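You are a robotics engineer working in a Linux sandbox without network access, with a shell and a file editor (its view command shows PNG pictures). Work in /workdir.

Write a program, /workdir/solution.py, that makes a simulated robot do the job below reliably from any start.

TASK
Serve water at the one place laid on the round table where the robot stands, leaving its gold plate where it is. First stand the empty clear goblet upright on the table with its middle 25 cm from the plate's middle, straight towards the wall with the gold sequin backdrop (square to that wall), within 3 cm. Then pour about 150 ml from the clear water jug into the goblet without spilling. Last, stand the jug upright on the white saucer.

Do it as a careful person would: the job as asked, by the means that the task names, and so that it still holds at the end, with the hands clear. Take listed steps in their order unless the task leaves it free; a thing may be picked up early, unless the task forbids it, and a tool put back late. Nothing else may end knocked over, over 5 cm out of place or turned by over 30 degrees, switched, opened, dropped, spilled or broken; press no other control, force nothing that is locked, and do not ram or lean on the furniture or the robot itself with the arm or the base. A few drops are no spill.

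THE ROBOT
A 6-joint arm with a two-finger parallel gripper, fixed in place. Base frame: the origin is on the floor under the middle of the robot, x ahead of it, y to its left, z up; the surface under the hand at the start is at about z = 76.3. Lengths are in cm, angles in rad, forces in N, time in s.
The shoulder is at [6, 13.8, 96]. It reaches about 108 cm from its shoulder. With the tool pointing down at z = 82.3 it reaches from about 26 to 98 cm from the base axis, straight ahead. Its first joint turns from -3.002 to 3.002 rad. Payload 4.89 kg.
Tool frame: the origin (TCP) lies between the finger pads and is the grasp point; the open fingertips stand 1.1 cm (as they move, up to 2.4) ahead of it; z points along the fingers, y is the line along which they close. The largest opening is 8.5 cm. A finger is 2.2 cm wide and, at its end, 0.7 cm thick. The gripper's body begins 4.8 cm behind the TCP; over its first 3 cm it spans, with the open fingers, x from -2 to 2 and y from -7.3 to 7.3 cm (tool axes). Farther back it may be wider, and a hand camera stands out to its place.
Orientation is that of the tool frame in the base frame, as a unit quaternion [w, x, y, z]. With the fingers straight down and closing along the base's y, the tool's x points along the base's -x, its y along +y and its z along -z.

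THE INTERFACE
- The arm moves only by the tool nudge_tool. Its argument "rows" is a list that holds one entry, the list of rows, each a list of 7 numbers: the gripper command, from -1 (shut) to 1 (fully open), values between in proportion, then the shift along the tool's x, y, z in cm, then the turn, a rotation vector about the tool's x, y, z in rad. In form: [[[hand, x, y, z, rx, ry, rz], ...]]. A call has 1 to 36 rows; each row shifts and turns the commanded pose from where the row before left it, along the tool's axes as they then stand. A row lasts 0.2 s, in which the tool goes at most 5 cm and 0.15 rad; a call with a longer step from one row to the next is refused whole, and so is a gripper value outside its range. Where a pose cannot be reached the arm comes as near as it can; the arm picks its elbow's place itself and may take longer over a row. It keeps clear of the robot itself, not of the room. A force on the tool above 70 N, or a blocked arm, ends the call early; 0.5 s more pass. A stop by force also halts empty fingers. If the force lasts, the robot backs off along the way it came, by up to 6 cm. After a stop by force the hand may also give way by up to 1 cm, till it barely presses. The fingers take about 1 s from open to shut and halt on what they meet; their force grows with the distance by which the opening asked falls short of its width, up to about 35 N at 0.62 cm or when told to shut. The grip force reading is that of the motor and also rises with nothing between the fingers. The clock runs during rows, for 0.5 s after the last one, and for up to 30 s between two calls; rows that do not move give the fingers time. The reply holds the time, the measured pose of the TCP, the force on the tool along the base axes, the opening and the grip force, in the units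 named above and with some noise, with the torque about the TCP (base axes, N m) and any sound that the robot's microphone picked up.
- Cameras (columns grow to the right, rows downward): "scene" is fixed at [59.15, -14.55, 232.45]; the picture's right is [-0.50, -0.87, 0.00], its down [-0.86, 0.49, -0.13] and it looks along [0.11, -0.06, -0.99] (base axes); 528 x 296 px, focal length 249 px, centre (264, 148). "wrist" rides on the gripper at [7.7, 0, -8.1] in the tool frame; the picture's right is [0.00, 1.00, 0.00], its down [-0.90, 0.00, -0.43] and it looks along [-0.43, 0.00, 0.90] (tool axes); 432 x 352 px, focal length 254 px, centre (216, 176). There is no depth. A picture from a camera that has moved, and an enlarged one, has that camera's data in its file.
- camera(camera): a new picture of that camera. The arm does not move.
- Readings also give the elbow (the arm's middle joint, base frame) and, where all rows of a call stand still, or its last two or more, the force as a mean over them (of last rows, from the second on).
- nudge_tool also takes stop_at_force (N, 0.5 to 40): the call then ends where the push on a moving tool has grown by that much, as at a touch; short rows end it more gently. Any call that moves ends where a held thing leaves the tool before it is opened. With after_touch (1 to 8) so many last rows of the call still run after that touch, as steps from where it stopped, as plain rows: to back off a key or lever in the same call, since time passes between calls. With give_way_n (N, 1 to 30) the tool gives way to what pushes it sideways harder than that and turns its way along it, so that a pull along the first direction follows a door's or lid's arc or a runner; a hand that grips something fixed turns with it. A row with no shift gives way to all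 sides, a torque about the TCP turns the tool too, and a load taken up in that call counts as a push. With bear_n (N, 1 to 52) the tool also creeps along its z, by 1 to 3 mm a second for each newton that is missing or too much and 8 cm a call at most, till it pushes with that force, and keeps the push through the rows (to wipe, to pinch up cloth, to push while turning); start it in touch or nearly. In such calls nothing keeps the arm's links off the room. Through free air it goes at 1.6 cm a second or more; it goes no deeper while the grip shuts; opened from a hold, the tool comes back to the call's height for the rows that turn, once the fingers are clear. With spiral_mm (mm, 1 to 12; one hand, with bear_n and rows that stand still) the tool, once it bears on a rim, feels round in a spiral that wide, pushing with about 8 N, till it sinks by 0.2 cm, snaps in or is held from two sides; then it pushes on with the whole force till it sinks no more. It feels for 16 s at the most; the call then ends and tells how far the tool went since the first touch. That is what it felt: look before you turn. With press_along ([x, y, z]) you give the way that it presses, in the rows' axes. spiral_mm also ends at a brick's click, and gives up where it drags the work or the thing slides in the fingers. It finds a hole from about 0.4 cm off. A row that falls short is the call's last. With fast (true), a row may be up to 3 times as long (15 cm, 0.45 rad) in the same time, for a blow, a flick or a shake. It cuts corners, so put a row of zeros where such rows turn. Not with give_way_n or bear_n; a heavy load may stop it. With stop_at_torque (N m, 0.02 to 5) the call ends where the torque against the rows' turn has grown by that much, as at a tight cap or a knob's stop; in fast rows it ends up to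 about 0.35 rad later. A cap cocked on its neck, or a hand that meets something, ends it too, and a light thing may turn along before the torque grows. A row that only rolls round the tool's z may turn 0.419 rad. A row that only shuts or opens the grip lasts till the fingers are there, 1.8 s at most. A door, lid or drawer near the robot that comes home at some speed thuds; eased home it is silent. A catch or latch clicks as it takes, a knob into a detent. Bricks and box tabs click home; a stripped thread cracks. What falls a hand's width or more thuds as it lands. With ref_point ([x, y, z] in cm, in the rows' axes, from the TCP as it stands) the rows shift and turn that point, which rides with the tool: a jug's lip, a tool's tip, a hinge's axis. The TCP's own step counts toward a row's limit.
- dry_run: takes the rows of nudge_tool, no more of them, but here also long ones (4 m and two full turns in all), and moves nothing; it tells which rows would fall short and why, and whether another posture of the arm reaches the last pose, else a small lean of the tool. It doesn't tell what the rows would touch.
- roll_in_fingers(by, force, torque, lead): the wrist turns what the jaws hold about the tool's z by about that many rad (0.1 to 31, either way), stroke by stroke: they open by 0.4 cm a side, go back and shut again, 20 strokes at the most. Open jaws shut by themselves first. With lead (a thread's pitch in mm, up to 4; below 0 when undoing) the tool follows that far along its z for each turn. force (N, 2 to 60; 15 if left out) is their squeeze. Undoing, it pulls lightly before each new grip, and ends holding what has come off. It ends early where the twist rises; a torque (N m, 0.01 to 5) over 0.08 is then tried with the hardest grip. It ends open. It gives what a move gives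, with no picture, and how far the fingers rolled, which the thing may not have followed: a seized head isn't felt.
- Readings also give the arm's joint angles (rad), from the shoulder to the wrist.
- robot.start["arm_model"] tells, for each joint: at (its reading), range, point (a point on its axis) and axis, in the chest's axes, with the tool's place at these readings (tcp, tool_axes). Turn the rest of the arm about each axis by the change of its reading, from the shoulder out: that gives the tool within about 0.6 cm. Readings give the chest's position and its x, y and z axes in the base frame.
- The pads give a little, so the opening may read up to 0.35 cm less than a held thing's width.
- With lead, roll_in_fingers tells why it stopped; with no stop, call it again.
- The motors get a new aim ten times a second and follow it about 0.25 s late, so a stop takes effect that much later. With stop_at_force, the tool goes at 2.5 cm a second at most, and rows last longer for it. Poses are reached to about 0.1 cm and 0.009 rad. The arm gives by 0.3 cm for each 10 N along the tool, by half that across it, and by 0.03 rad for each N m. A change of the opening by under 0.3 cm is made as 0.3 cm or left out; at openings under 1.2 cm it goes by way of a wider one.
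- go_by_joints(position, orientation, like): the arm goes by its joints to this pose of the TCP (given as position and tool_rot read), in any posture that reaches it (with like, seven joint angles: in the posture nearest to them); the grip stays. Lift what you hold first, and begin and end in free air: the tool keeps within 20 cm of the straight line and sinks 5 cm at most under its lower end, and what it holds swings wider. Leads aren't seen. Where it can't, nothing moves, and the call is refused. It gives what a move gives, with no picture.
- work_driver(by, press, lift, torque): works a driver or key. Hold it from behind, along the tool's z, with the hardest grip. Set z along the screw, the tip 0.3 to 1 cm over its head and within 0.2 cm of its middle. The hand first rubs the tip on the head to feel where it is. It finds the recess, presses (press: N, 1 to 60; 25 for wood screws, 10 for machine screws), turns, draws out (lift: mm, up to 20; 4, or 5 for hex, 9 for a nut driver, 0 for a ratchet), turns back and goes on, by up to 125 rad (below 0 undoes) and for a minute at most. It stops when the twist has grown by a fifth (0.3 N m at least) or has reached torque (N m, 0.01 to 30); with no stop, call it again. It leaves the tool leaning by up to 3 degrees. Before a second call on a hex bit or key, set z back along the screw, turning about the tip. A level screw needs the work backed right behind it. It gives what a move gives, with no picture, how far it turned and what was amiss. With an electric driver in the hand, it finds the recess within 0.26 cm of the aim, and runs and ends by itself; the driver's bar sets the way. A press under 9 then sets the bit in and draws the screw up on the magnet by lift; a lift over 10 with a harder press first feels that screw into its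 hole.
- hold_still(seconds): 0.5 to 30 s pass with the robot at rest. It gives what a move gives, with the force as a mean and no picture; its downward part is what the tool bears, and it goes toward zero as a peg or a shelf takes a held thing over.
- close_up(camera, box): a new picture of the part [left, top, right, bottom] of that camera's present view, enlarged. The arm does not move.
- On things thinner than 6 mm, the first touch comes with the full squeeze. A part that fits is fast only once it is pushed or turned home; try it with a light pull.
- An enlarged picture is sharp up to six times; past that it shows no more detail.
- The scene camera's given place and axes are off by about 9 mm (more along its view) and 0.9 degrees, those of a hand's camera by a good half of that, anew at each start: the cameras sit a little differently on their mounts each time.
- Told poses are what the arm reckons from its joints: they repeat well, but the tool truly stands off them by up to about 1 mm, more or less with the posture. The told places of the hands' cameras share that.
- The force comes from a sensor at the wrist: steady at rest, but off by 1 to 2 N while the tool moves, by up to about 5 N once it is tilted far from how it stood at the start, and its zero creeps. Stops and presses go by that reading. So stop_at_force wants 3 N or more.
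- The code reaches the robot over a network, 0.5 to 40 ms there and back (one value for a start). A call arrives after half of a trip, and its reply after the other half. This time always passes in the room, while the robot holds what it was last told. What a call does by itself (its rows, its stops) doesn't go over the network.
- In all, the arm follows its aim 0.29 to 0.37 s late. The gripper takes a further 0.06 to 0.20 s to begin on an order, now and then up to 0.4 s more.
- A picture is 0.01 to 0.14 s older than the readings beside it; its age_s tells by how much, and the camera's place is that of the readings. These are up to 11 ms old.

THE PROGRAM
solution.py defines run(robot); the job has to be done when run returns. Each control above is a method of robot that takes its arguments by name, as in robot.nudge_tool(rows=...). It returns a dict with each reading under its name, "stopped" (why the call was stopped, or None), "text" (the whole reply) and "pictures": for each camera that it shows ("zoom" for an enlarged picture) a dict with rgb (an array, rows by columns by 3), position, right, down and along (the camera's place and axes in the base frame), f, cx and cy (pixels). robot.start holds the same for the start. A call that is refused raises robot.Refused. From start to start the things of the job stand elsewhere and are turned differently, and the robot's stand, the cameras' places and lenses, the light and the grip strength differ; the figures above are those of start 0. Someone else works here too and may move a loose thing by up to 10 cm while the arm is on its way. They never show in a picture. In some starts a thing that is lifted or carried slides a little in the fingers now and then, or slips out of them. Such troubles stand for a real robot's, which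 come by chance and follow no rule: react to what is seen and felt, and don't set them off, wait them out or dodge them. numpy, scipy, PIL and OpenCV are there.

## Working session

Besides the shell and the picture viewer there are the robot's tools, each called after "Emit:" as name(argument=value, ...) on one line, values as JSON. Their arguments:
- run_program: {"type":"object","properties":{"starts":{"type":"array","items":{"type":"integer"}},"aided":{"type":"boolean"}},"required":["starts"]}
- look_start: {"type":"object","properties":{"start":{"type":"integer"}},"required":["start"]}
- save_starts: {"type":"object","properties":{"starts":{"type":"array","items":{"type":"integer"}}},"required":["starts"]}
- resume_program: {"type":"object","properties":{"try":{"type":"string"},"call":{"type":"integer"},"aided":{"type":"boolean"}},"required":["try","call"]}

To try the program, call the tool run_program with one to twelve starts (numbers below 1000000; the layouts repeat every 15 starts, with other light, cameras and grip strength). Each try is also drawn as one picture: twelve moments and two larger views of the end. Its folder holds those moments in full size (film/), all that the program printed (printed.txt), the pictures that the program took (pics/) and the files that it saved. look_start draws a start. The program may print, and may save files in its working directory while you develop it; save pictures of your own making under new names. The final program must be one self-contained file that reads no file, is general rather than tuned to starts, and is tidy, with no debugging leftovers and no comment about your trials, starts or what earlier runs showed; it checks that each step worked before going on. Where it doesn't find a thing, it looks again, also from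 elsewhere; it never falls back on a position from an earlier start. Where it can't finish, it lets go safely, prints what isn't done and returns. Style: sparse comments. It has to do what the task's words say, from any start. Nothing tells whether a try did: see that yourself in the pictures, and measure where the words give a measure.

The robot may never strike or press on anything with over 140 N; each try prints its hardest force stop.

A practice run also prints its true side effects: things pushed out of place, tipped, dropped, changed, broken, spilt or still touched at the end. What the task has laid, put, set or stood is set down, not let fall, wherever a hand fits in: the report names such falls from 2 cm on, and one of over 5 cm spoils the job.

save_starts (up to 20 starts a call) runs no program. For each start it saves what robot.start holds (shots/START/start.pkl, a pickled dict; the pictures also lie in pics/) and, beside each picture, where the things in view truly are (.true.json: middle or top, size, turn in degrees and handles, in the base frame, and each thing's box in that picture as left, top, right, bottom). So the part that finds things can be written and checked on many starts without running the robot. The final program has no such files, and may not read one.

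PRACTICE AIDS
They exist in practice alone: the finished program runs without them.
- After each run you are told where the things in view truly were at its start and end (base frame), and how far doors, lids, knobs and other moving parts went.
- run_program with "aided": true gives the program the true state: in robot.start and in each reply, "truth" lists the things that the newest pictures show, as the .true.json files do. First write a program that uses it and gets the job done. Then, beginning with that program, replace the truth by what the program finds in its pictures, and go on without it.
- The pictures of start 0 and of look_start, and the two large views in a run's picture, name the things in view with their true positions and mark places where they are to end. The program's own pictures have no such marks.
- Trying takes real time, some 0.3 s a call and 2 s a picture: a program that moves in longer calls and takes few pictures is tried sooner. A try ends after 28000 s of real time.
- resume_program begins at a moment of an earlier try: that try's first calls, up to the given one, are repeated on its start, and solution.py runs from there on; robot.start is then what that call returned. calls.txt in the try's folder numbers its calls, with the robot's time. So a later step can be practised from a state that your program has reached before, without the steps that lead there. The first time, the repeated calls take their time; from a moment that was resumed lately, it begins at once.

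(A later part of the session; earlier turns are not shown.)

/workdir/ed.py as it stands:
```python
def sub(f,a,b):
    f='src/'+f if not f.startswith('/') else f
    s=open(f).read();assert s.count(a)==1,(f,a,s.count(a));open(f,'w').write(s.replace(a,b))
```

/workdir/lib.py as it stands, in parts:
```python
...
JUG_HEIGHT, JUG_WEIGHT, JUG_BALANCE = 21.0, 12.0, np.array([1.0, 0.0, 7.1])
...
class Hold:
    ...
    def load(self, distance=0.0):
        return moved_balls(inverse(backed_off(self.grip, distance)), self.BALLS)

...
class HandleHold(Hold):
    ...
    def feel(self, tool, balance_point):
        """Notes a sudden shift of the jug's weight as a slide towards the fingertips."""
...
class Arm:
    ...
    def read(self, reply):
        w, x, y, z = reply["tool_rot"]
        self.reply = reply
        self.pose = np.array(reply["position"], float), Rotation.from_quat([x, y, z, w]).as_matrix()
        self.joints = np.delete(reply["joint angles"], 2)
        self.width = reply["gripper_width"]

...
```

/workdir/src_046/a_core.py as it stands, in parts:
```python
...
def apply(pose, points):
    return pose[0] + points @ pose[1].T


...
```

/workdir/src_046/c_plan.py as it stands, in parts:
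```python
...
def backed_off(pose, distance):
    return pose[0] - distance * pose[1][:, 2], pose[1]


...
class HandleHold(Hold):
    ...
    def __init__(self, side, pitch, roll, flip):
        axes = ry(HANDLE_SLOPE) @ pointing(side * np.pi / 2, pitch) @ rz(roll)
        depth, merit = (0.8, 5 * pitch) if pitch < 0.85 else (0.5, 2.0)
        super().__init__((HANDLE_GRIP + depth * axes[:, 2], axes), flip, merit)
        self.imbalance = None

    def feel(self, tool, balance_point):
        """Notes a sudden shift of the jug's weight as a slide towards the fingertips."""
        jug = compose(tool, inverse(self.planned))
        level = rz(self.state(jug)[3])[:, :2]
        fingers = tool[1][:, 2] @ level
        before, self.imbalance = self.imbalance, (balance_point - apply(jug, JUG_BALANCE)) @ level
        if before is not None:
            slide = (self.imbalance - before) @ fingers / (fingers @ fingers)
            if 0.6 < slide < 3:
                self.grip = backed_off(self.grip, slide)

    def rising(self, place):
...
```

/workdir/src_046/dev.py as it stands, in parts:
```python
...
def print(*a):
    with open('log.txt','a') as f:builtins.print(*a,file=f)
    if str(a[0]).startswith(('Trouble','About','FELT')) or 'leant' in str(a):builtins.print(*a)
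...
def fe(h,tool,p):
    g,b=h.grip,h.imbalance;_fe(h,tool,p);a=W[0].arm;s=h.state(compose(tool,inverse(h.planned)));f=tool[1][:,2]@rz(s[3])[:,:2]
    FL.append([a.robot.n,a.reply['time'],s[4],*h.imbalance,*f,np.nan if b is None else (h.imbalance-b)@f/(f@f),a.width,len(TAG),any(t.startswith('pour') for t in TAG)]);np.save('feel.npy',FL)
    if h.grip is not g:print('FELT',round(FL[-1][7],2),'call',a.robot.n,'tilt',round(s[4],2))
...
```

```bash
cd /workdir && cat > f1.py <<'E'
import numpy as np,glob,re
np.set_printoptions(precision=2,suppress=True,linewidth=200)
def events(F,rule,n):
    out=[];H=[]
    for r in F:
        if np.isnan(r[7]):H=[]
        f=r[5:7];i=r[3:5]
        if H:
            s=rule([(i-h)@f/(f@f) for h in H[-n:]])
            if .6<s<3:out.append((int(r[0]),round(float(s),1),'P' if r[10] else ''));H=[]
        H.append(i)
    return ' '.join(f'{a}{c}:{b}' for a,b,c in out)
for d in sorted(glob.glob('runs/04[3-7]_*')):
    try:F=np.load(d+'/feel.npy')
    except:continue
    if F.shape[1]<11:continue
    L=open(d+'/log.txt').read()
    T=[(m.group(2),np.fromstring(m.group(1),sep=' ')) for m in re.finditer(r'!!SLID jug \[(.*?)\] call (\d+)',L)]
    print(d[5:],'TRUE',' '.join(f'{c}:{v[2]:.1f}' for c,v in T if v[2]>.45),'| last',events(F,np.median,1),'| med3',events(F,np.median,3),'| min3',events(F,np.min,3))
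E
python3 f1.py
```

```text
046_start11 TRUE  | last  | med3  | min3 
046_start12 TRUE 67:0.9 68:0.8 | last 69:1.5 | med3 69:1.5 | min3 69:1.5
046_start15 TRUE  | last  | med3  | min3 
046_start20 TRUE 371:0.7 | last  | med3  | min3 
046_start2011 TRUE  | last  | med3  | min3 
046_start23 TRUE  | last  | med3  | min3 
046_start29 TRUE  | last 65:0.7 | med3 65:0.7 | min3 65:0.7
046_start3 TRUE 248:0.6 | last  | med3  | min3 
046_start4 TRUE  | last  | med3  | min3 
046_start42 TRUE 67:1.8 68:0.6 88:0.5 331:0.5 | last 69:2.6 90:0.9 | med3 69:2.6 90:0.9 | min3 69:2.6 90:0.8
046_start5 TRUE  | last  | med3  | min3 
046_start8 TRUE  | last  | med3  | min3 
047_start100 TRUE  | last  | med3  | min3 
047_start101 TRUE  | last 64:0.7 | med3 64:0.7 | min3 64:0.7
047_start90 TRUE  | last 165P:0.7 175P:1.0 | med3 177P:0.7 | min3 
047_start91 TRUE  | last  | med3  | min3 
047_start92 TRUE  | last 66:0.7 | med3 66:0.7 | min3 66:0.7
047_start93 TRUE  | last  | med3  | min3 
047_start94 TRUE  | last  | med3  | min3 
047_start95 TRUE  | last  | med3  | min3 
047_start96 TRUE  | last 243P:0.7 | med3  | min3 
047_start97 TRUE  | last  | med3  | min3 
047_start98 TRUE  | last  | med3  | min3 
047_start99 TRUE  | last  | med3  | min3 
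```

```bash
cd /workdir && cp -r src src_047 && python3 - <<'E'
from ed import sub
sub('c_plan.py','''        self.imbalance = None
''','''        self.imbalances = []
''')
sub('c_plan.py','''        before, self.imbalance = self.imbalance, (balance_point - apply(jug, JUG_BALANCE)) @ level
        if before is not None:
            slide = (self.imbalance - before) @ fingers / (fingers @ fingers)
            if 0.6 < slide < 3:
                self.grip = backed_off(self.grip, slide)
''','''        imbalance = (balance_point - apply(jug, JUG_BALANCE)) @ level
        slide = min(((imbalance - old) @ fingers / (fingers @ fingers) for old in self.imbalances[-3:]), default=0)
        if 0.6 < slide < 3:
            self.grip = backed_off(self.grip, slide)
        self.imbalances.append(imbalance)
''')
sub('dev.py','g,b=h.grip,h.imbalance;_fe(h,tool,p);','g,b=h.grip,h.imbalances[-1] if h.imbalances else None;_fe(h,tool,p);h.imbalance=h.imbalances[-1];')
E
cat src/x10.py; sh mk.sh x10; python3 unused.py; cat src/a_core.py src/e_view.py src/f_outline.py src/g_fit.py
```

```text
# practice faults: noted places are shifted as though the thing had been moved; the goblet is let slip once
_done=set();_R=np.random.default_rng()
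def once(k):
    if k in _done:return False
    _done.add(k);return True
def displace(w,name):
    for _ in range(200):
        p=w.things[name]+[*_R.uniform(4,10)*heading(_R.uniform(0,7)),0,0]
        if room_gap(np.array([[*over(p,2),{'goblet':5,'jug':12,'saucer':8}[name]]]),without(w.things,name,w.hold and w.hold.NAME))>0 and apart(p,w.things['stand'])<66:break
    print('FAULT',name,p-w.things[name]);w.eyes.put(name,p)
_hs=Eyes.has_shown
Eyes.has_shown=lambda s,c,n:_hs(s,c,n) or not s.latest(n)[2]
_ins=Waiter.inspect
def ins(w,name):
    r=_ins(w,name)
    if name in('goblet','jug') and once('i'+name):displace(w,name)
    return w.things[name]
Waiter.inspect=ins
_br=Waiter.bring
def br(w,f,name):
    if name=='goblet' and once('b'+name):displace(w,name)
    return _br(w,f,name)
Waiter.bring=br
_pj=Waiter.park_jug
def pj(w):
    if once('saucer'):displace(w,'saucer')
    _pj(w)
    if once('late'):w.wall+=.16;print('FAULT wall')
Waiter.park_jug=pj
_ca=Waiter.carry
def ca(w,way,speed=1.5):
    if w.hold.NAME=='goblet' and speed==1.5 and once('drop'):
        w.follow([way[0],(way[0]+way[-1])/2],speed);print('FAULT drop');w.arm.grip(8.5);raise Trouble('lost')
    return _ca(w,way,speed)
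Waiter.carry=ca
unused {'run', '_'} undefined set()
self undefined set()
[] 1534
"""Serve water: stand the goblet beyond the plate, pour 150 ml into it, stand the jug on the saucer.

Lengths are in cm, angles in rad, volumes in ml. A pose is a pair (position, rotation matrix).
The place of an upright thing is (x, y, yaw, height of its foot over the table).
"""
from collections import namedtuple
from itertools import chain, groupby, islice, product

import cv2
import numpy as np
from scipy.ndimage import gaussian_filter1d
from scipy.optimize import least_squares
from scipy.spatial.transform import Rotation

TABLE, TABLE_RADIUS = 76.3, 75.0
GOBLET_FROM_PLATE = 25.0
SERVING = 150.0
UP = np.array([0.0, 0.0, 1.0])
RANDOM = np.random.default_rng(0)


class Trouble(Exception):
    """A step did not work."""


# ---------------------------------------------------------------- geometry

def rx(a):
    c, s = np.cos(a), np.sin(a)
    return np.array([[1, 0, 0], [0, c, -s], [0, s, c]])


def ry(a):
    c, s = np.cos(a), np.sin(a)
    return np.array([[c, 0, s], [0, 1, 0], [-s, 0, c]])


def rz(a):
    c, s = np.cos(a), np.sin(a)
    return np.array([[c, -s, 0], [s, c, 0], [0, 0, 1]])


def rotation(vector):
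    return Rotation.from_rotvec(vector).as_matrix()


def rotvec(matrix):
    return Rotation.from_matrix(matrix).as_rotvec()


def wrap(angle):
    return (angle + np.pi) % (2 * np.pi) - np.pi


def norm(v):
    return np.linalg.norm(v, axis=-1)


def heading(angle):
    return np.array([np.cos(angle), np.sin(angle)])


def bearing(v):
    return np.arctan2(v[1], v[0])


def over(place, height=0.0):
    return np.array([place[0], place[1], TABLE + height])


def pointing(azimuth, pitch):
    """Tool orientation with z along the azimuth, pitched down, and the camera on top."""
    return rz(azimuth) @ ry(pitch) @ np.array([[0, 0, 1], [0, -1, 0], [1, 0, 0.0]])


def compose(a, b):
    return a[0] + a[1] @ b[0], a[1] @ b[1]


def inverse(a):
    return -a[1].T @ a[0], a[1].T


def apply(pose, points):
    return pose[0] + points @ pose[1].T


def standing(place, lift=0.0):
    return over(place, place[3] + lift), rz(place[2])


def turned(place, yaw):
    return np.array([*place[:2], yaw, place[3]])


def apart(a, b):
    return norm(a[:2] - b[:2])


def ring(radius, height, count=72):
    a = np.linspace(0, 2 * np.pi, count, endpoint=False)
    return np.column_stack([radius * np.cos(a), radius * np.sin(a), np.full(count, height)])


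def segment_gap(points, a, b):
    t = np.clip((points - a) @ (b - a) / ((b - a) @ (b - a)), 0, 1)
    return norm(points - a - t[:, None] * (b - a))


def cylinder_gap(points, place, radius, low, high):
    out = norm(points[:, :2] - place[:2]) - radius
    off = np.abs(points[:, 2] - TABLE - (low + high) / 2) - (high - low) / 2
    return np.hypot(np.maximum(out, 0), np.maximum(off, 0)) + np.minimum(np.maximum(out, off), 0)


# ---------------------------------------------------------------- the arm's model

SHOULDER = np.array([6.0, 0.0, 96.0])
UPPER_ARM, FOREARM, WRIST_SIDE, WRIST_LINK, HAND = 42.5, 39.2, 13.4, 10.0, 24.2
TOOL_AT_ZERO = np.array([[-1, 0, 0], [0, 0, 1], [0, 1, 0.0]])
JOINT_LOW = np.array([-2.85, -1.55, 0.25, -1.05, -2.85, -2.95])
JOINT_HIGH = np.array([2.85, 1.85, 2.76, 4.66, 2.85, 2.95])
FULL_OPENING = 8.5
MAST = np.array([-14.0, -16.0])
HAND_BALLS = np.array([
    [0, 4.6, 0, 1.5], [0, -4.6, 0, 1.5], [0, 4.8, -2.8, 1.8], [0, -4.8, -2.8, 1.8],
    [0, 4.8, -6.3, 2.8], [0, -4.8, -6.3, 2.8], [0, 0, -6.5, 2.6], [7.7, 0, -9.3, 3.3],
    [4.5, 0, -11, 2.5], [-5.3, 0, -12, 2.7], [0, 0, -10.5, 4.2], [0, 0, -14.5, 4.4],
    [0, 0, -19, 4.6], [0, 0, -24.2, 5.0], [0, 0, -27, 4.8]])


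def joint_places(q):
    """Shoulder, both sides of the elbow, the forearm's end, both wrist joints, and the tool's axes."""
    turn = rz(q[0])
    wrist = turn @ ry(q[1] + q[2] - q[3])
    side = turn[:, 1]
    elbow = SHOULDER + UPPER_ARM * turn @ ry(q[1])[:, 2]
    end = elbow + FOREARM * turn @ ry(q[1] + q[2])[:, 2]
    bend = end + WRIST_SIDE * side
    places = (SHOULDER + 13.8 * side, elbow + 13.8 * side, elbow, end, bend, bend + WRIST_LINK * wrist[:, 0])
    return places, wrist @ rx(-q[4]) @ ry(q[5]) @ TOOL_AT_ZERO


def tool_pose(q):
    places, axes = joint_places(q)
    return places[-1] + HAND * axes[:, 2], axes


def joints_for(pose, flip):
    """Joint angles for a tool pose, with the wrist bent to the side flip (1 or -1), or None."""
    centre = pose[0] - HAND * pose[1][:, 2] - SHOULDER
    reach = norm(centre[:2])
    if reach < WRIST_SIDE + 4:
        return None
    base = bearing(centre) - np.arcsin(WRIST_SIDE / reach)
    m = rz(-base) @ pose[1] @ TOOL_AT_ZERO.T
    if abs(m[1, 1]) > 0.97:
        return None
    pitch = np.arctan2(-flip * m[0, 1], -flip * m[2, 1])
    end = rz(-base) @ centre - WRIST_LINK * ry(pitch)[:, 0]
    c = (end[0] ** 2 + end[2] ** 2 - UPPER_ARM ** 2 - FOREARM ** 2) / (2 * UPPER_ARM * FOREARM)
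    if abs(c) > 1:
        return None
    elbow = np.arccos(c)
    lift = np.arctan2(end[0], end[2]) - np.arctan2(FOREARM * np.sin(elbow), UPPER_ARM + FOREARM * c)
    q = np.array([base, lift, elbow, wrap(lift + elbow - pitch - 1.8) + 1.8,
                  flip * np.arccos(m[1, 1]), np.arctan2(-flip * m[1, 0], flip * m[1, 2])])
    return q if np.all((q > JOINT_LOW) & (q < JOINT_HIGH)) else None


def moved_balls(pose, balls):
    return np.column_stack([apply(pose, balls[:, :3]), balls[:, 3]])


def ball_row(a, b, radius, shares):
    shares = np.asarray(shares)[:, None]
    return np.column_stack([a + shares * (b - a), np.full(len(shares), radius)])


def arm_balls(q, load):
    """Balls that cover the load and the arm, their least gap to the robot itself, and that of the load alone."""
    (shoulder, upper, elbow, end, bend, wrist), axes = joint_places(q)
    hand = moved_balls((wrist + HAND * axes[:, 2], axes), np.vstack([load, HAND_BALLS]))
    outer = np.vstack([hand, ball_row(end, bend, 4.8, [-0.25, 0.1, 0.5]), ball_row(bend, wrist, 4.8, [-0.3, 0.2])])
    balls = np.vstack([outer, ball_row(elbow, end, 5.2, np.linspace(0.15, 0.9, 6)),
                       ball_row(shoulder, upper, 6.5, np.linspace(0.3, 0.85, 4)),
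                       ball_row(elbow, upper, 7.2, [0, 0.55, 1.1])])
    from_wrist = segment_gap(hand[:-4, :3], 1.25 * end - 0.25 * bend, bend) - hand[:-4, 3] - 5.4
    from_wrist[len(load):] -= 0.9
    gaps = [from_wrist, segment_gap(hand[:-2, :3], elbow, end) - hand[:-2, 3] - 4.6,
            segment_gap(outer[:, :3], shoulder, upper) - outer[:, 3] - 6.5,
            cylinder_gap(outer[:, :3], SHOULDER, 9, -80, 28) - outer[:, 3],
            cylinder_gap(outer[:, :3], np.zeros(2), 25, -80, 5) - outer[:, 3],
            cylinder_gap(balls[:, :3], MAST, 9.5, -80, 80) - balls[:, 3],
            cylinder_gap(balls[:, :3], MAST, 16, 72, 100) - balls[:, 3]]
    return balls, min(gap.min() for gap in gaps), min(gap[:len(load)].min(initial=np.inf) for gap in gaps)


# ---------------------------------------------------------------- pictures

class View:
    """A picture. Its camera's mount (shift and turn against the told pose) is shared with other views."""

    def __init__(self, picture, camera, mounts):
        self.camera, self.mounts = camera, mounts
        self.told = (np.array(picture["position"], float),
                     np.column_stack([picture[axis] for axis in ("right", "down", "along")]))
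        self.focal, self.centre = picture["f"], np.array([picture["cx"], picture["cy"]]) - 0.5
        rgb = cv2.GaussianBlur(np.float32(picture["rgb"]), (0, 0), 0.6)
        self.size = np.array(rgb.shape[1::-1])
        self.light = np.log(rgb.mean(axis=2) + 25)
        warmth = (rgb[..., 0] - rgb[..., 2]) / (rgb[..., 0] + rgb[..., 2] + 30)
        pale = (np.abs(warmth) < 0.11) & (self.light >= np.median(self.light))
        self.warmth = warmth - (np.median(warmth[pale]) if pale.any() else 0)
        self.gold = np.clip((self.warmth - 0.04) / 0.1, 0, 1)

    def pose(self):
        mount = self.mounts[self.camera]
        return compose(self.told, (mount[:3], rotation(mount[3:])))

    def project(self, points):
        local = apply(inverse(self.pose()), points)
        return self.centre + self.focal * local[..., :2] / np.maximum(local[..., 2:], 0.1)

    def rays(self, pixels):
        flat = (pixels - self.centre) / self.focal
        return np.concatenate([flat, np.ones_like(flat[..., :1])], axis=-1) @ self.pose()[1].T

    def scale(self, point):
        """Pixels to the cm at that point."""
        return self.focal / norm(point - self.told[0])

    def shows(self, points):
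        pixels = self.project(points)
        return np.all((pixels > 2) & (pixels < self.size - 3), axis=-1)

    def sample(self, layer, points):
        return pick(layer, self.project(points))


def pick(layer, pixels):
    """The layer's values at a grid of pixels; NaN outside it."""
    return cv2.remap(layer, np.float32(pixels), None, cv2.INTER_LINEAR, borderValue=np.nan)


def level_grid(centre, reach, step, height):
    offsets = step * np.arange(-round(reach / step), round(reach / step) + 1)
    x, y = np.meshgrid(centre[0] + offsets, centre[1] + offsets)
    return np.dstack([x, y, np.full_like(x, TABLE + height)])


def stand_pattern():
    """Points on and beside the gold stand, weighted so that a perfect match sums to 1."""
    def grid(xs, ys):
        return np.array([[x, y, 0.5] for x in xs for y in ys])

    base = grid(np.linspace(-14.3, 14.3, 7), np.linspace(-9.8, 9.8, 6))
    around = np.vstack([grid([-17, 17], np.linspace(-10, 10, 6)), grid(np.linspace(-14, 14, 8), [-12.5, 12.5])])
    bars = np.vstack([np.linspace(FRAME_CORNERS[i], FRAME_CORNERS[j], 14)[2:] for i, j in ((2, 1), (3, 4))])
    beside = np.vstack([bars + offset for offset in ([3, 3, 0], [-3, -3, 0], [3, -3, 0], [-3, 3, 0])])
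    parts = (base, 0.6), (around, -0.6), (bars, 0.4), (beside, -0.4)
    return np.vstack([p for p, _ in parts]), np.concatenate([np.full(len(p), w / len(p)) for p, w in parts])


def match_stand(views, centre, reach, step, yaws):
    """The best match and place of the stand that carries the chandelier."""
    places = level_grid(centre, reach, step, 0)
    gold = np.max([np.nan_to_num(view.sample(view.gold, places)) for view in views], axis=0)
    places = places[(cv2.GaussianBlur(gold, (0, 0), 7 / step) > 0.25) & (norm(places[..., :2]) > 70)][:4000]
    points, weights = stand_pattern()
    best = 0.0, None
    for yaw in yaws if len(places) else ():
        spots = places[:, None] + points @ rz(yaw).T
        match = np.mean([np.nan_to_num(view.sample(view.gold, spots)) @ weights for view in views], axis=0)
        if match.max() > best[0]:
            best = match.max(), np.array([*places[match.argmax(), :2], yaw, 0])
    return best


def longest_edge(view, rise):
    """The rays along the longest straight crest of a vertical gradient."""
    crest = (rise > 0.15) & (rise >= np.roll(rise, 1, axis=0)) & (rise > np.roll(rise, -1, axis=0))
    rays = view.rays(np.argwhere(crest)[:, ::-1])
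    if len(rays) < 10:
        return rays
    normals = np.cross(*RANDOM.choice(rays, (2, 3000)))
    near = np.abs(normals @ rays.T) * view.focal < 1.2 * norm(normals)[:, None]
    return rays[near[near.sum(axis=1).argmax()]]


def match_backdrop(view):
    """The bearing square to the wall whose gold band the view shows, from the band's two edges, or None."""
    rise = np.gradient(cv2.GaussianBlur(view.gold, (0, 0), 1.0), axis=0)
    top, bottom = longest_edge(view, rise), longest_edge(view, -rise)
    if min(len(top), len(bottom)) < 60 or top[:, 2].mean() < 0:
        return None
    along = np.cross(*(np.linalg.svd(edge, full_matrices=False)[2][-1] for edge in (top, bottom)))
    if norm(along) < 0.1 or abs(along[2]) > 0.06 * norm(along):
        return None
    square = np.cross(along, UP)
    return bearing(square * (square @ top.mean(axis=0)))


# ---------------------------------------------------------------- outlines

def jug_rim():
    rim = ring(4.9, 20.9, 96)
    from_spout = np.arctan2(rim[:, 1], -rim[:, 0])
    rim[:, :2] *= 1 + 0.265 * np.exp(-(from_spout[:, None] / 0.35) ** 2)
    return rim


Outline = namedtuple("Outline", "curve kind contrast slack")
OUTLINES = {
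    "plate": [Outline(ring(16.6, 1.6), "gold", 0.1, 0.08)],
    "saucer": [Outline(ring(7.47, 1.9), "edge", 0.05, 0.08), Outline(ring(3.27, 0.6, 30), "line", 0.02, 0.25)],
    "goblet": [Outline(ring(3.63, 14.75, 48), "line", 0.1, 0.08), Outline(ring(3.25, 0.15, 42), "line", 0.07, 0.1)],
    "jug": [Outline(jug_rim(), "line", 0.25, 0.06)]}


def across(curve):
    """Unit normals of a closed plane curve, pointing outwards."""
    along = np.roll(curve, -1, axis=0) - np.roll(curve, 1, axis=0)
    normals = along[:, ::-1] * [1, -1] / (norm(along)[:, None] + 1e-9)
    return normals * np.sign(np.sum(normals * (curve - curve.mean(axis=0))))


def layer_for(view, kind, scale):
    """The picture, reduced to what marks an outline of that kind."""
    if kind == "line":
        size = 2 * int(max(3, 0.4 * scale)) + 1
        return cv2.morphologyEx(view.light, cv2.MORPH_BLACKHAT, np.ones((size, size)))
    return 0.2 * view.gold if kind == "gold" else view.light + 5 * np.minimum(view.warmth, 0.03)


def contours(view, outline, grid, step):
    """The clear contours on a level grid, as vectors at twice their normal's angle."""
    scale = view.scale(grid.mean(axis=(0, 1)))
    layer = cv2.GaussianBlur(layer_for(view, outline.kind, scale), (0, 0), max(0.5 * step * scale, 0.3))
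    dy, dx = np.nan_to_num(np.gradient(view.sample(layer, grid)))
    tensor = cv2.GaussianBlur(np.dstack([dx * dx - dy * dy, 2 * dx * dy, dx * dx + dy * dy]), (0, 0), 1.0)
    return tensor[..., :2] / (tensor[..., 2:] + (0.15 * outline.contrast) ** 2)


def votes(view, name, centre, reach, step):
    """How well the thing's outlines match the view, for each place of a grid."""
    matches = []
    for outline in OUTLINES[name]:
        circle = ring(np.median(norm(outline.curve[:, :2])), 0, 360)[:, :2]
        cells = np.rint(circle / step).astype(int)
        pad = cells.max()
        grid = level_grid(centre, step * (round(reach / step) + pad), step, centre[3] + outline.curve[0, 2])
        field = contours(view, outline, grid, step)
        kernel = np.zeros((2 * pad + 1, 2 * pad + 1, 2))
        np.add.at(kernel, (cells[:, 1] + pad, cells[:, 0] + pad), heading(2 * bearing(circle.T)).T / len(circle))
        matches.append(sum(cv2.filter2D(field[..., i], -1, kernel[..., i]) for i in (0, 1))[pad:-pad, pad:-pad])
    return np.average(matches, axis=0, weights=[len(outline.curve) for outline in OUTLINES[name]])


class Sighting:
    """Where a view shows the outlines of a thing that is within reach (cm) of a pose."""

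    def __init__(self, view, name, pose, reach):
        self.view, self.lean = view, 0.0
        self.count = len(outline_points(name))
        parts = [self.follow(outline, apply(pose, outline.curve), reach) for outline in OUTLINES[name]]
        self.points, self.pixels, self.normals, self.slack = map(np.concatenate, zip(*parts))

    def follow(self, outline, points, reach):
        scale = self.view.scale(points.mean(axis=0))
        pixels = self.view.project(points)
        normals = across(pixels)
        width, limit = max(1.0, 0.1 * scale), max(reach * scale, 2.5)
        offsets = np.arange(-limit - 3 * width, limit + 3 * width, width / 4)
        spots = pixels[:, None] + offsets[:, None] * normals[:, None]
        along = width * (normals[:, ::-1] * [1, -1])[:, None]
        layer = layer_for(self.view, outline.kind, scale)
        profile = np.mean([pick(layer, spots + t * along) for t in (-1.5, 0, 1.5)], axis=0)
        order = 2 if outline.kind == "line" else 1
        strength = np.nan_to_num(-4 ** order * gaussian_filter1d(profile, 4, order=order))
        strength *= np.clip(1 - 0.4 * (offsets / limit) ** 2, 0, 1)
        best = offsets[strength.argmax(axis=1)]
        clear = (strength.max(axis=1) > 0.15 * outline.contrast) & (np.abs(best) < limit)
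        slack = np.full(len(points), max(0.5, outline.slack * scale))
        return [part[clear] for part in (outline.curve, pixels + best[:, None] * normals, normals, slack)]

    def misfit(self, pose, most=2):
        """How far each point is seen from where the pose puts it, levelling off for strays."""
        off = np.sum((self.view.project(apply(pose, self.points)) - self.pixels) * self.normals, axis=1) / self.slack
        return off / np.hypot(1, off / most)

    def support(self, pose):
        """The share of the outlines that is seen where the pose puts it."""
        return np.sum(np.abs(self.misfit(pose)) < 1) / self.count


def fit_outlines(view, name, pose_of, start, doubt, distance_doubt, guess):
    """Adjusts the values from which pose_of makes a thing's pose, until its outlines fit the view.

    Returns the values, their support and the sighting.
    """
    def seen_pose(x):  # the last unknown takes up an error in the camera's distance
        place, axes = pose_of(start + x[:-1] * doubt)
        return place + x[-1] * distance_doubt * ray / norm(ray), axes

    def misfit(x):
        return np.concatenate([sighting.misfit(seen_pose(x)), x])

    ray = apply(pose_of(start), OUTLINES[name][0].curve[0, 2] * UP) - view.pose()[0]
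    change = np.append((guess - start) / (doubt + 1e-9), 0)
    for reach in (0.8, 0.5, 0.5):
        sighting = Sighting(view, name, seen_pose(change), reach)
        change = least_squares(misfit, change, ftol=1e-4).x
    return start + change[:-1] * doubt, sighting.support(seen_pose(change)), sighting


def outline_points(name):
    return np.vstack([outline.curve for outline in OUTLINES[name]])


def line_darkness(view, name, poses):
    """For each pose of a glass thing, how dark a line the view shows along its outlines."""
    spots = np.array([apply(pose, outline_points(name)) for pose in poses])
    scale = view.scale(spots[0, 0])
    layer = cv2.GaussianBlur(np.minimum(layer_for(view, "line", scale), 0.6), (0, 0), 0.2 * scale)
    return np.nan_to_num(view.sample(layer, spots)).mean(axis=1)


def freedom(name):
    """The scales on which a thing's x, y and yaw are fitted; round things have no yaw."""
    return np.array([1, 1, 0.2 * (name == "jug")])


def sight(view, name, place):
    """Fits a standing thing to one view. Returns its place, the support and the sighting."""
    def pose_of(values):
        return compose(standing([*values[:3], place[3]]), leaning(values[3:]))

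    if name == "jug":
        shifts = level_grid(place, 0.3, 0.3, 0)[..., :2].reshape(-1, 2)
        places = np.array([[*shift, yaw, place[3]] for shift in shifts for yaw in np.arange(-np.pi, np.pi, 0.07)])
        place = places[line_darkness(view, name, map(standing, places)).argmax()]
    start = np.append(place[:3], [0, 0])
    for lean in (0, 0.05) if place[3] else (0,):
        values, support, sighting = fit_outlines(view, name, pose_of, start, np.append(freedom(name), [lean, lean]),
                                                 0.5, guess=start)
        if support > 0.85:
            break
    sighting.points, sighting.lean = apply(leaning(values[3:]), sighting.points), norm(values[3:])
    return np.array([*values[:3], place[3]]), support, sighting


def peaks(match, count, spacing):
    match = match.copy()
    for _ in range(count):
        column, row = cv2.minMaxLoc(match)[3]
        yield row, column
        cv2.circle(match, (column, row), spacing, -9, -1)
```

```bash
cd /workdir && cat src/h_eyes.py src/i_water.py; ls runs | awk -F_ '{print $1}' | uniq -c | tail -16
```

```text
# ---------------------------------------------------------------- keeping track of the things

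MOUNT_DOUBT = {"wrist": [0.5] * 3 + [0.007] * 3, "scene": [0.6, 0.6, 1.0] + [0.012] * 3}
SURE_SUPPORT = {"plate": 0.5, "saucer": 0.65, "goblet": 0.5, "jug": 0.62}
LONE_SUPPORT = {**SURE_SUPPORT, "goblet": 0.56, "jug": 0.82}  # for one view that shows a thing in a new place


class Eyes:
    """Finds the things, and learns from them how the two cameras sit on their mounts."""

    def __init__(self, robot):
        self.robot = robot
        self.mounts = {camera: np.zeros(6) for camera in MOUNT_DOUBT}
        self.error = {"wrist": 1.6, "scene": 9.0}
        self.first = {camera: View(robot.start["pictures"][camera], camera, self.mounts) for camera in MOUNT_DOUBT}
        self.things = {}
        self.records = []
        self.stand_views = []

    def picture(self, camera="wrist"):
        view = View(self.robot.camera(camera=camera)["pictures"][camera], camera, self.mounts)
        if "stand" in self.things and view.shows(over(self.things["stand"])):
            self.stand_views.append(view)
        return view

    def enlarged(self, target, radius):
        """The scene camera's picture of a ball round the target."""
        scene = self.first["scene"]
        half = scene.size * min(1.15 * radius * scene.scale(target) / scene.size[1], 0.5)
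        middle = np.clip(scene.project(target), half, scene.size - half)
        box = [float(edge) for edge in (*(middle - half), *(middle + half))]
        return View(self.robot.close_up(camera="scene", box=box)["pictures"]["zoom"], "scene", self.mounts)

    def both(self, target, radius):
        return [self.picture(), self.enlarged(target, radius)]

    def refit_stand(self, reach, turn):
        stand = self.things["stand"]
        if self.stand_views:
            yaws = stand[2] + np.linspace(-turn, turn, 13)
            match, place = match_stand(self.stand_views, stand, reach, reach / 12, yaws)
            if match > 0.3:
                self.things["stand"] = place

    def confirms(self, name, views):
        """Whether a view shows the thing where it is noted, if only in part."""
        known = self.things[name]
        points = apply(standing(known), outline_points(name))
        for view in views:
            framed = view.shows(points).mean()
            if framed > 0.3:
                place, support, _ = sight(view, name, known)
                if support > SURE_SUPPORT[name] * min(framed, 0.85) and apart(place, known) < 0.6:
                    return True
        return False

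    def held_pose(self, name, tool, grip):
        """The pose of a thing that may have turned or slid a little in the fingers, or None if it isn't seen."""
        def pose_of(values):
            return compose(compose(tool, (values[:3], rotation(values[3:]))), inverse(grip))

        values, doubt = np.zeros(6), np.array([0.4, 0.2, 0.9, 0.07, 0.1, 0.07])
        expected = apply(pose_of(values), outline_points(name))
        view = self.enlarged(expected.mean(axis=0), 14)
        for spread in (1, 0.3, 0.1):
            guesses = values + spread * doubt * RANDOM.normal(size=(1500, 6))
            darkness = line_darkness(view, name, map(pose_of, guesses))
            values = guesses[np.argmax(darkness * np.exp(-0.01 * norm(guesses / doubt) ** 2))]
        values, support, _ = fit_outlines(view, name, pose_of, np.zeros(6), 0.4 * doubt, 2.0, guess=values)
        surprise = norm(apply(pose_of(values), outline_points(name)) - expected).max()
        return pose_of(values) if support > SURE_SUPPORT[name] * (0.8 + 0.13 * surprise) else None

    def find(self, name, views, near, reach, witnesses=1):
        """Looks for a thing within reach of a place. Notes its place if enough of the views show it."""
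        step = 0.4 if name == "plate" else 0.2
        grid = level_grid(near, reach, step, 0)[..., :2]
        matches = [votes(view, name, near, reach, step) for view in views]
        errors = [self.error[view.camera] for view in views]
        total = sum(0.2 * match + cv2.dilate(match, np.ones((2 * int(error / step) + 1,) * 2))
                    for match, error in zip(matches, errors))
        candidates = []
        for peak in peaks(total, 3, int(3 / step)):
            seen = []
            for view, match, error in zip(views, matches, errors):
                spot = grid[next(peaks(match - (norm(grid - grid[peak]) > 1.5 * error), 1, 1))]
                place, support, sighting = sight(view, name, np.array([*spot, 0, near[3]]))
                if support > 0.8 * SURE_SUPPORT[name] and apart(place, spot) < 1.5:
                    seen.append((support, place, sighting))
            candidates.append(seen)
        seen = max(candidates, key=lambda seen: sum(entry[0] for entry in seen))
        needed = LONE_SUPPORT if len(seen) == 1 and apart(seen[0][1], near) > 2.5 else SURE_SUPPORT
        if len(seen) < witnesses or max(entry[0] for entry in seen) < needed[name]:
            return False
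        place = max(seen, key=lambda entry: entry[0] / self.error[entry[2].view.camera])[1]
        self.note(name, place, [s for _, p, s in seen if abs(wrap(p[2] - place[2])) < 0.12])
        return True

    def note(self, name, place, sightings):
        def misfit(x):
            pose = standing(place + [*x * freedom(name), 0])
            return np.concatenate([s.misfit(pose) / self.error[s.view.camera] for s in sightings] + [x])

        place = self.things[name] = place + [*least_squares(misfit, np.zeros(3)).x * freedom(name), 0]
        error = min(self.error[sighting.view.camera] for sighting in sightings)
        latest = self.latest(name)
        if latest and apart(latest[1], place) < error and abs(wrap(latest[1][2] - place[2])) < 0.05:
            latest[2].extend(sightings)
        else:
            self.put(name, place, sightings)

    def latest(self, name):
        return first_found(record for record in reversed(self.records) if record[0] == name)

    def has_shown(self, camera, name):
        return any(sighting.view.camera == camera for sighting in self.latest(name)[2])

    def upright(self, name):
        return all(sighting.lean < 0.14 for sighting in self.latest(name)[2])

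    def put(self, name, place, sightings=()):
        self.things[name] = place
        self.records.append((name, place, list(sightings)))

    def calibrate(self, error):
        """Fits both mounts and the things' places to all sightings so far."""
        def settle(x):
            for values, new in zip(unknowns, np.split(start + x * doubt, cuts)):
                values[:] = new

        def misfit(x):
            settle(x)
            prior = np.concatenate([start[:12] / doubt[:12] + x[:12], 0.1 * x[12:]])
            return np.concatenate([0.4 * s.misfit(standing(place), most) for _, place, sightings in self.records
                                   for s in sightings] + [prior])

        unknowns = [*self.mounts.values()] + [place[:3] for _, place, _ in self.records]
        cuts = np.cumsum([len(values) for values in unknowns])
        doubt = np.concatenate([*MOUNT_DOUBT.values()] + [freedom(name) for name, _, _ in self.records])
        for most in (200, 2):
            start = np.concatenate(unknowns)
            settle(least_squares(misfit, np.zeros(len(start)), ftol=1e-4, max_nfev=25).x)
        self.things.update({name: place for name, place, _ in self.records})
        self.error.update({s.view.camera: error for _, _, sightings in self.records for s in sightings})


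# ---------------------------------------------------------------- measuring the water

ML_PER_RAD, DRAIN_TIME, ML_PER_NEWTON = 1700.0, 3.5, 102.0
BOWL_VOLUMES, BOWL_LEVELS, BOWL_RADII = [42, 58, 91, 150, 297], [8.1, 8.6, 9.5, 11, 14.8], [3.05, 3.3, 3.52, 3.6, 3.4]


class Flow:
    """Reckons how much has left the jug from its tilt and the load on the wrist (a particle filter).

    Water above the lip drains away exponentially. The load's zero creeps, and jumps whenever the arm moves.
    """

    COUNT = 30000

    def __init__(self, time):
        self.time = time
        self.above_lip = RANDOM.uniform(-1500, 0, self.COUNT)
        self.gone, self.zero = np.zeros((2, self.COUNT))
        self.weights = np.ones(self.COUNT)
        self.force, self.zero_variance = np.zeros(3), 1e8

    def wait_until(self, time):
        seconds, self.time = time - self.time, time
        drained = np.maximum(self.above_lip, 0) * (1 - np.exp(-seconds / DRAIN_TIME))
        self.gone += drained
        self.above_lip += 0.4 * RANDOM.standard_t(2, self.COUNT) - drained
        self.zero_variance += 1.25 ** 2 * seconds

    def tilted(self, time, angle):
        self.wait_until(time)
        self.above_lip += angle * ML_PER_RAD * RANDOM.normal(1, 0.07, self.COUNT)
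        self.zero_variance += 42 ** 2

    def weighed(self, time, force):
        self.wait_until(time)
        jolt, self.force = ML_PER_NEWTON * apart(force, self.force), force
        self.zero_variance += max(jolt - 6, 0) ** 2
        surprise = self.gone - ML_PER_NEWTON * force[2] - self.zero
        variance = self.zero_variance + 1.8 ** 2
        self.zero += surprise * self.zero_variance / variance
        self.zero_variance *= 1 - self.zero_variance / variance
        weights = self.weights * (1 + surprise ** 2 / variance / 8) ** -4.5
        weights /= weights.mean()
        shares = weights + 6  # unlikely guesses die out slowly, so that later readings can revive them
        kept = np.searchsorted(np.cumsum(shares), (np.arange(self.COUNT) + RANDOM.random()) * shares.mean())
        self.above_lip, self.gone, self.zero = self.above_lip[kept], self.gone[kept], self.zero[kept]
        self.weights = (weights / shares)[kept]

    def poured(self):
        return np.average(self.gone, weights=self.weights)

    def pending(self):
        return np.average(np.maximum(self.above_lip, 0), weights=self.weights)


def goblet_volume(view, goblet):
    """The water in the goblet, from the height of its bluish surface, or None if that doesn't show."""
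    def contrast(volume):
        level, radius = (np.interp(volume, BOWL_VOLUMES, table) for table in (BOWL_LEVELS, BOWL_RADII))
        rings = view.sample(blue, over(goblet) + [ring(share * radius, level) for share in np.linspace(0.85, 1.15, 6)])
        return np.nan_to_num(rings[:3].mean() - rings[3:].mean())

    blue = np.clip(-view.warmth, 0, 0.04)
    volume = max(range(BOWL_VOLUMES[0], BOWL_VOLUMES[-1], 2), key=contrast)
    return volume if contrast(volume) > 0.008 else None


      1 032
      6 033
      1 034
      1 035
     10 036
      3 037
     12 038
      8 039
      6 040
     12 041
     12 042
      1 043
      1 044
      1 045
     12 046
     12 047
```

Emit:
run_program(starts=[1,2,5,7,9,13], aided=true)

```text
start 1: the program ran to its end; ended at 718 s after 477 calls; force stops 0; side effects: none; picture: runs/048_start1/film.png
truly, at the start (base frame, cm): goblet middle [77.8, -17.0, 83.7], turned -135.0 degrees; front round table top [95.5, -38.9, 76.3], turned -135.0 degrees; water jug middle [81.2, 15.3, 86.8], turned 38.0 degrees; saucer top [58.0, 12.7, 76.9], turned -135.0 degrees; charger plate middle [42.4, -9.0, 77.2], turned -135.0 degrees; flat-topped centrepiece stand middle [93.3, -38.6, 133.3], turned -97.0 degrees
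truly, at the end (base frame, cm): goblet middle [63.0, -23.4, 83.7], turned -135.0 degrees; front round table top [95.5, -38.9, 76.3], turned -135.0 degrees; water jug middle [58.7, 15.2, 88.1], turned 74.0 degrees; charger plate middle [42.4, -9.0, 77.2], turned -135.0 degrees; flat-topped centrepiece stand middle [93.3, -38.6, 133.3], turned -97.0 degrees
truly, parts that move: flat-topped stand chandelier turns from -35 (shut) to 35 (open) degrees: 0 at the start, 0 to 0 on the way, 0 at the end
Trouble: the goblet has been moved
Trouble: lost
Trouble: the jug has been moved
Trouble: the goblet has been moved
FELT 0.66 call 373 tilt 0.76
Trouble: the saucer has been moved
About 139 ml served.

start 2: the program ran to its end; ended at 319 s after 184 calls; force stops 0; side effects: none; picture: runs/048_start2/film.png
truly, at the start (base frame, cm): goblet middle [43.0, -72.0, 83.7], turned 180.0 degrees; front round table top [40.0, -100.0, 76.3], turned 180.0 degrees; water jug middle [51.4, -51.9, 86.8], turned 178.0 degrees; saucer top [60.1, -34.1, 76.9], turned -2.0 degrees; charger plate middle [22.5, -45.8, 77.2], turned 180.0 degrees
truly, at the end (base frame, cm): goblet middle [25.1, -75.6, 83.7], turned -173.0 degrees; front round table top [40.0, -100.0, 76.3], turned 180.0 degrees; water jug middle [35.7, -67.0, 86.8], turned 178.0 degrees; saucer top [60.1, -34.1, 76.9], turned -2.0 degrees; charger plate middle [22.5, -45.8, 77.2], turned 180.0 degrees
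truly, parts that move: flat-topped stand chandelier turns from -35 (shut) to 35 (open) degrees: 0 at the start, 0 to 0 on the way, 0 at the end
Trouble: the goblet has been moved
Trouble: lost
Trouble: the jug has been moved
FELT 0.68 call 133 tilt 0.73
Trouble: the goblet has been moved
Trouble: there is no way to move the goblet
Trouble: there is no way to move the goblet
Trouble: there is no way to move the goblet
Trouble: there is no way to move the goblet
About 0 ml served. Not done: stand the goblet beyond the plate. Not done: pour the water. Not done: stand the jug on the saucer.

start 5: the program ran to its end; ended at 624 s after 440 calls; force stops 0; side effects: none; picture: runs/048_start5/film.png
truly, at the start (base frame, cm): goblet middle [43.0, -72.0, 83.7], turned 180.0 degrees; front round table top [40.0, -100.0, 76.3], turned 180.0 degrees; water jug middle [68.7, -49.4, 86.8], turned 104.0 degrees; saucer top [50.5, -34.1, 76.9], turned -95.0 degrees
truly, at the end (base frame, cm): goblet middle [27.1, -70.4, 83.7], turned 177.0 degrees; front round table top [40.0, -100.0, 76.3], turned 180.0 degrees; water jug middle [51.7, -32.0, 88.0], turned 59.0 degrees
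truly, parts that move: flat-topped stand chandelier turns from -35 (shut) to 35 (open) degrees: 0 at the start, 0 to 0 on the way, 0 at the end
Trouble: the goblet has been moved
Trouble: lost
Trouble: the jug has been moved
Trouble: the goblet has been moved
Trouble: the saucer has been moved
About 153 ml served.

start 7: the program ran to its end; ended at 654 s after 450 calls; force stops 0; side effects: none; picture: runs/048_start7/film.png
truly, at the start (base frame, cm): goblet middle [43.0, -77.0, 83.7], turned 180.0 degrees; front round table top [40.0, -105.0, 76.3], turned 180.0 degrees; water jug middle [51.5, -52.7, 86.8], turned -24.0 degrees; saucer top [72.1, -46.0, 76.9], turned 86.0 degrees; fork middle [-4.8, -61.4, 77.1], turned -33.0 degrees
truly, at the end (base frame, cm): goblet middle [26.6, -75.6, 83.7], turned 175.0 degrees; front round table top [40.0, -105.0, 76.3], turned 180.0 degrees; water jug middle [73.9, -44.2, 88.1], turned 30.0 degrees; fork middle [-4.8, -61.4, 77.1], turned -33.0 degrees
truly, parts that move: flat-topped stand chandelier turns from -35 (shut) to 35 (open) degrees: 0 at the start, 0 to 0 on the way, 0 at the end
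Trouble: the goblet has been moved
Trouble: lost
Trouble: the jug has been moved
Trouble: the goblet is not to be seen in its place
Trouble: the saucer has been moved
About 146 ml served.

start 9: the program ran to its end; ended at 620 s after 456 calls; force stops 0; side effects: none; picture: runs/048_start9/film.png
truly, at the start (base frame, cm): goblet middle [48.0, -77.0, 83.7], turned 180.0 degrees; front round table top [45.0, -105.0, 76.3], turned 180.0 degrees; water jug middle [65.0, -65.4, 86.8], turned -90.0 degrees; saucer top [66.6, -42.4, 76.9], turned -127.0 degrees
truly, at the end (base frame, cm): goblet middle [41.6, -70.8, 83.7], turned 178.0 degrees; front round table top [45.0, -105.0, 76.3], turned 180.0 degrees; water jug middle [64.4, -41.0, 88.1], turned 156.0 degrees
Trouble: the goblet has been moved
Trouble: lost
Trouble: the jug is not to be seen in its place
Trouble: the goblet has been moved
FELT 0.62 call 127 tilt 0.7
Trouble: the saucer has been moved
About 150 ml served.

start 13: the program ran to its end; ended at 309 s after 186 calls; force stops 0; side effects: none; picture: runs/048_start13/film.png
truly, at the start (base frame, cm): goblet middle [77.8, -17.0, 83.7], turned -135.0 degrees; front round table top [95.5, -38.9, 76.3], turned -135.0 degrees; water jug middle [81.6, 3.2, 86.8], turned -45.0 degrees; saucer top [62.7, 19.4, 76.9], turned -58.0 degrees
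truly, at the end (base frame, cm): goblet middle [62.1, -32.1, 83.7], turned -126.0 degrees; front round table top [95.5, -38.9, 76.3], turned -135.0 degrees; water jug middle [66.2, -20.9, 86.8], turned -144.0 degrees; saucer top [62.7, 19.4, 76.9], turned -58.0 degrees
truly, parts that move: flat-topped stand chandelier turns from -35 (shut) to 35 (open) degrees: 0 at the start, 0 to 0 on the way, 0 at the end
Trouble: the goblet has been moved
Trouble: lost
Trouble: the jug is not to be seen in its place
Trouble: the goblet is not to be seen in its place
Trouble: there is no way to move the goblet
Trouble: there is no way to move the goblet
Trouble: there is no way to move the goblet
Trouble: there is no way to move the goblet
About 0 ml served. Not done: stand the goblet beyond the plate. Not done: pour the water. Not done: stand the jug on the saucer.
```

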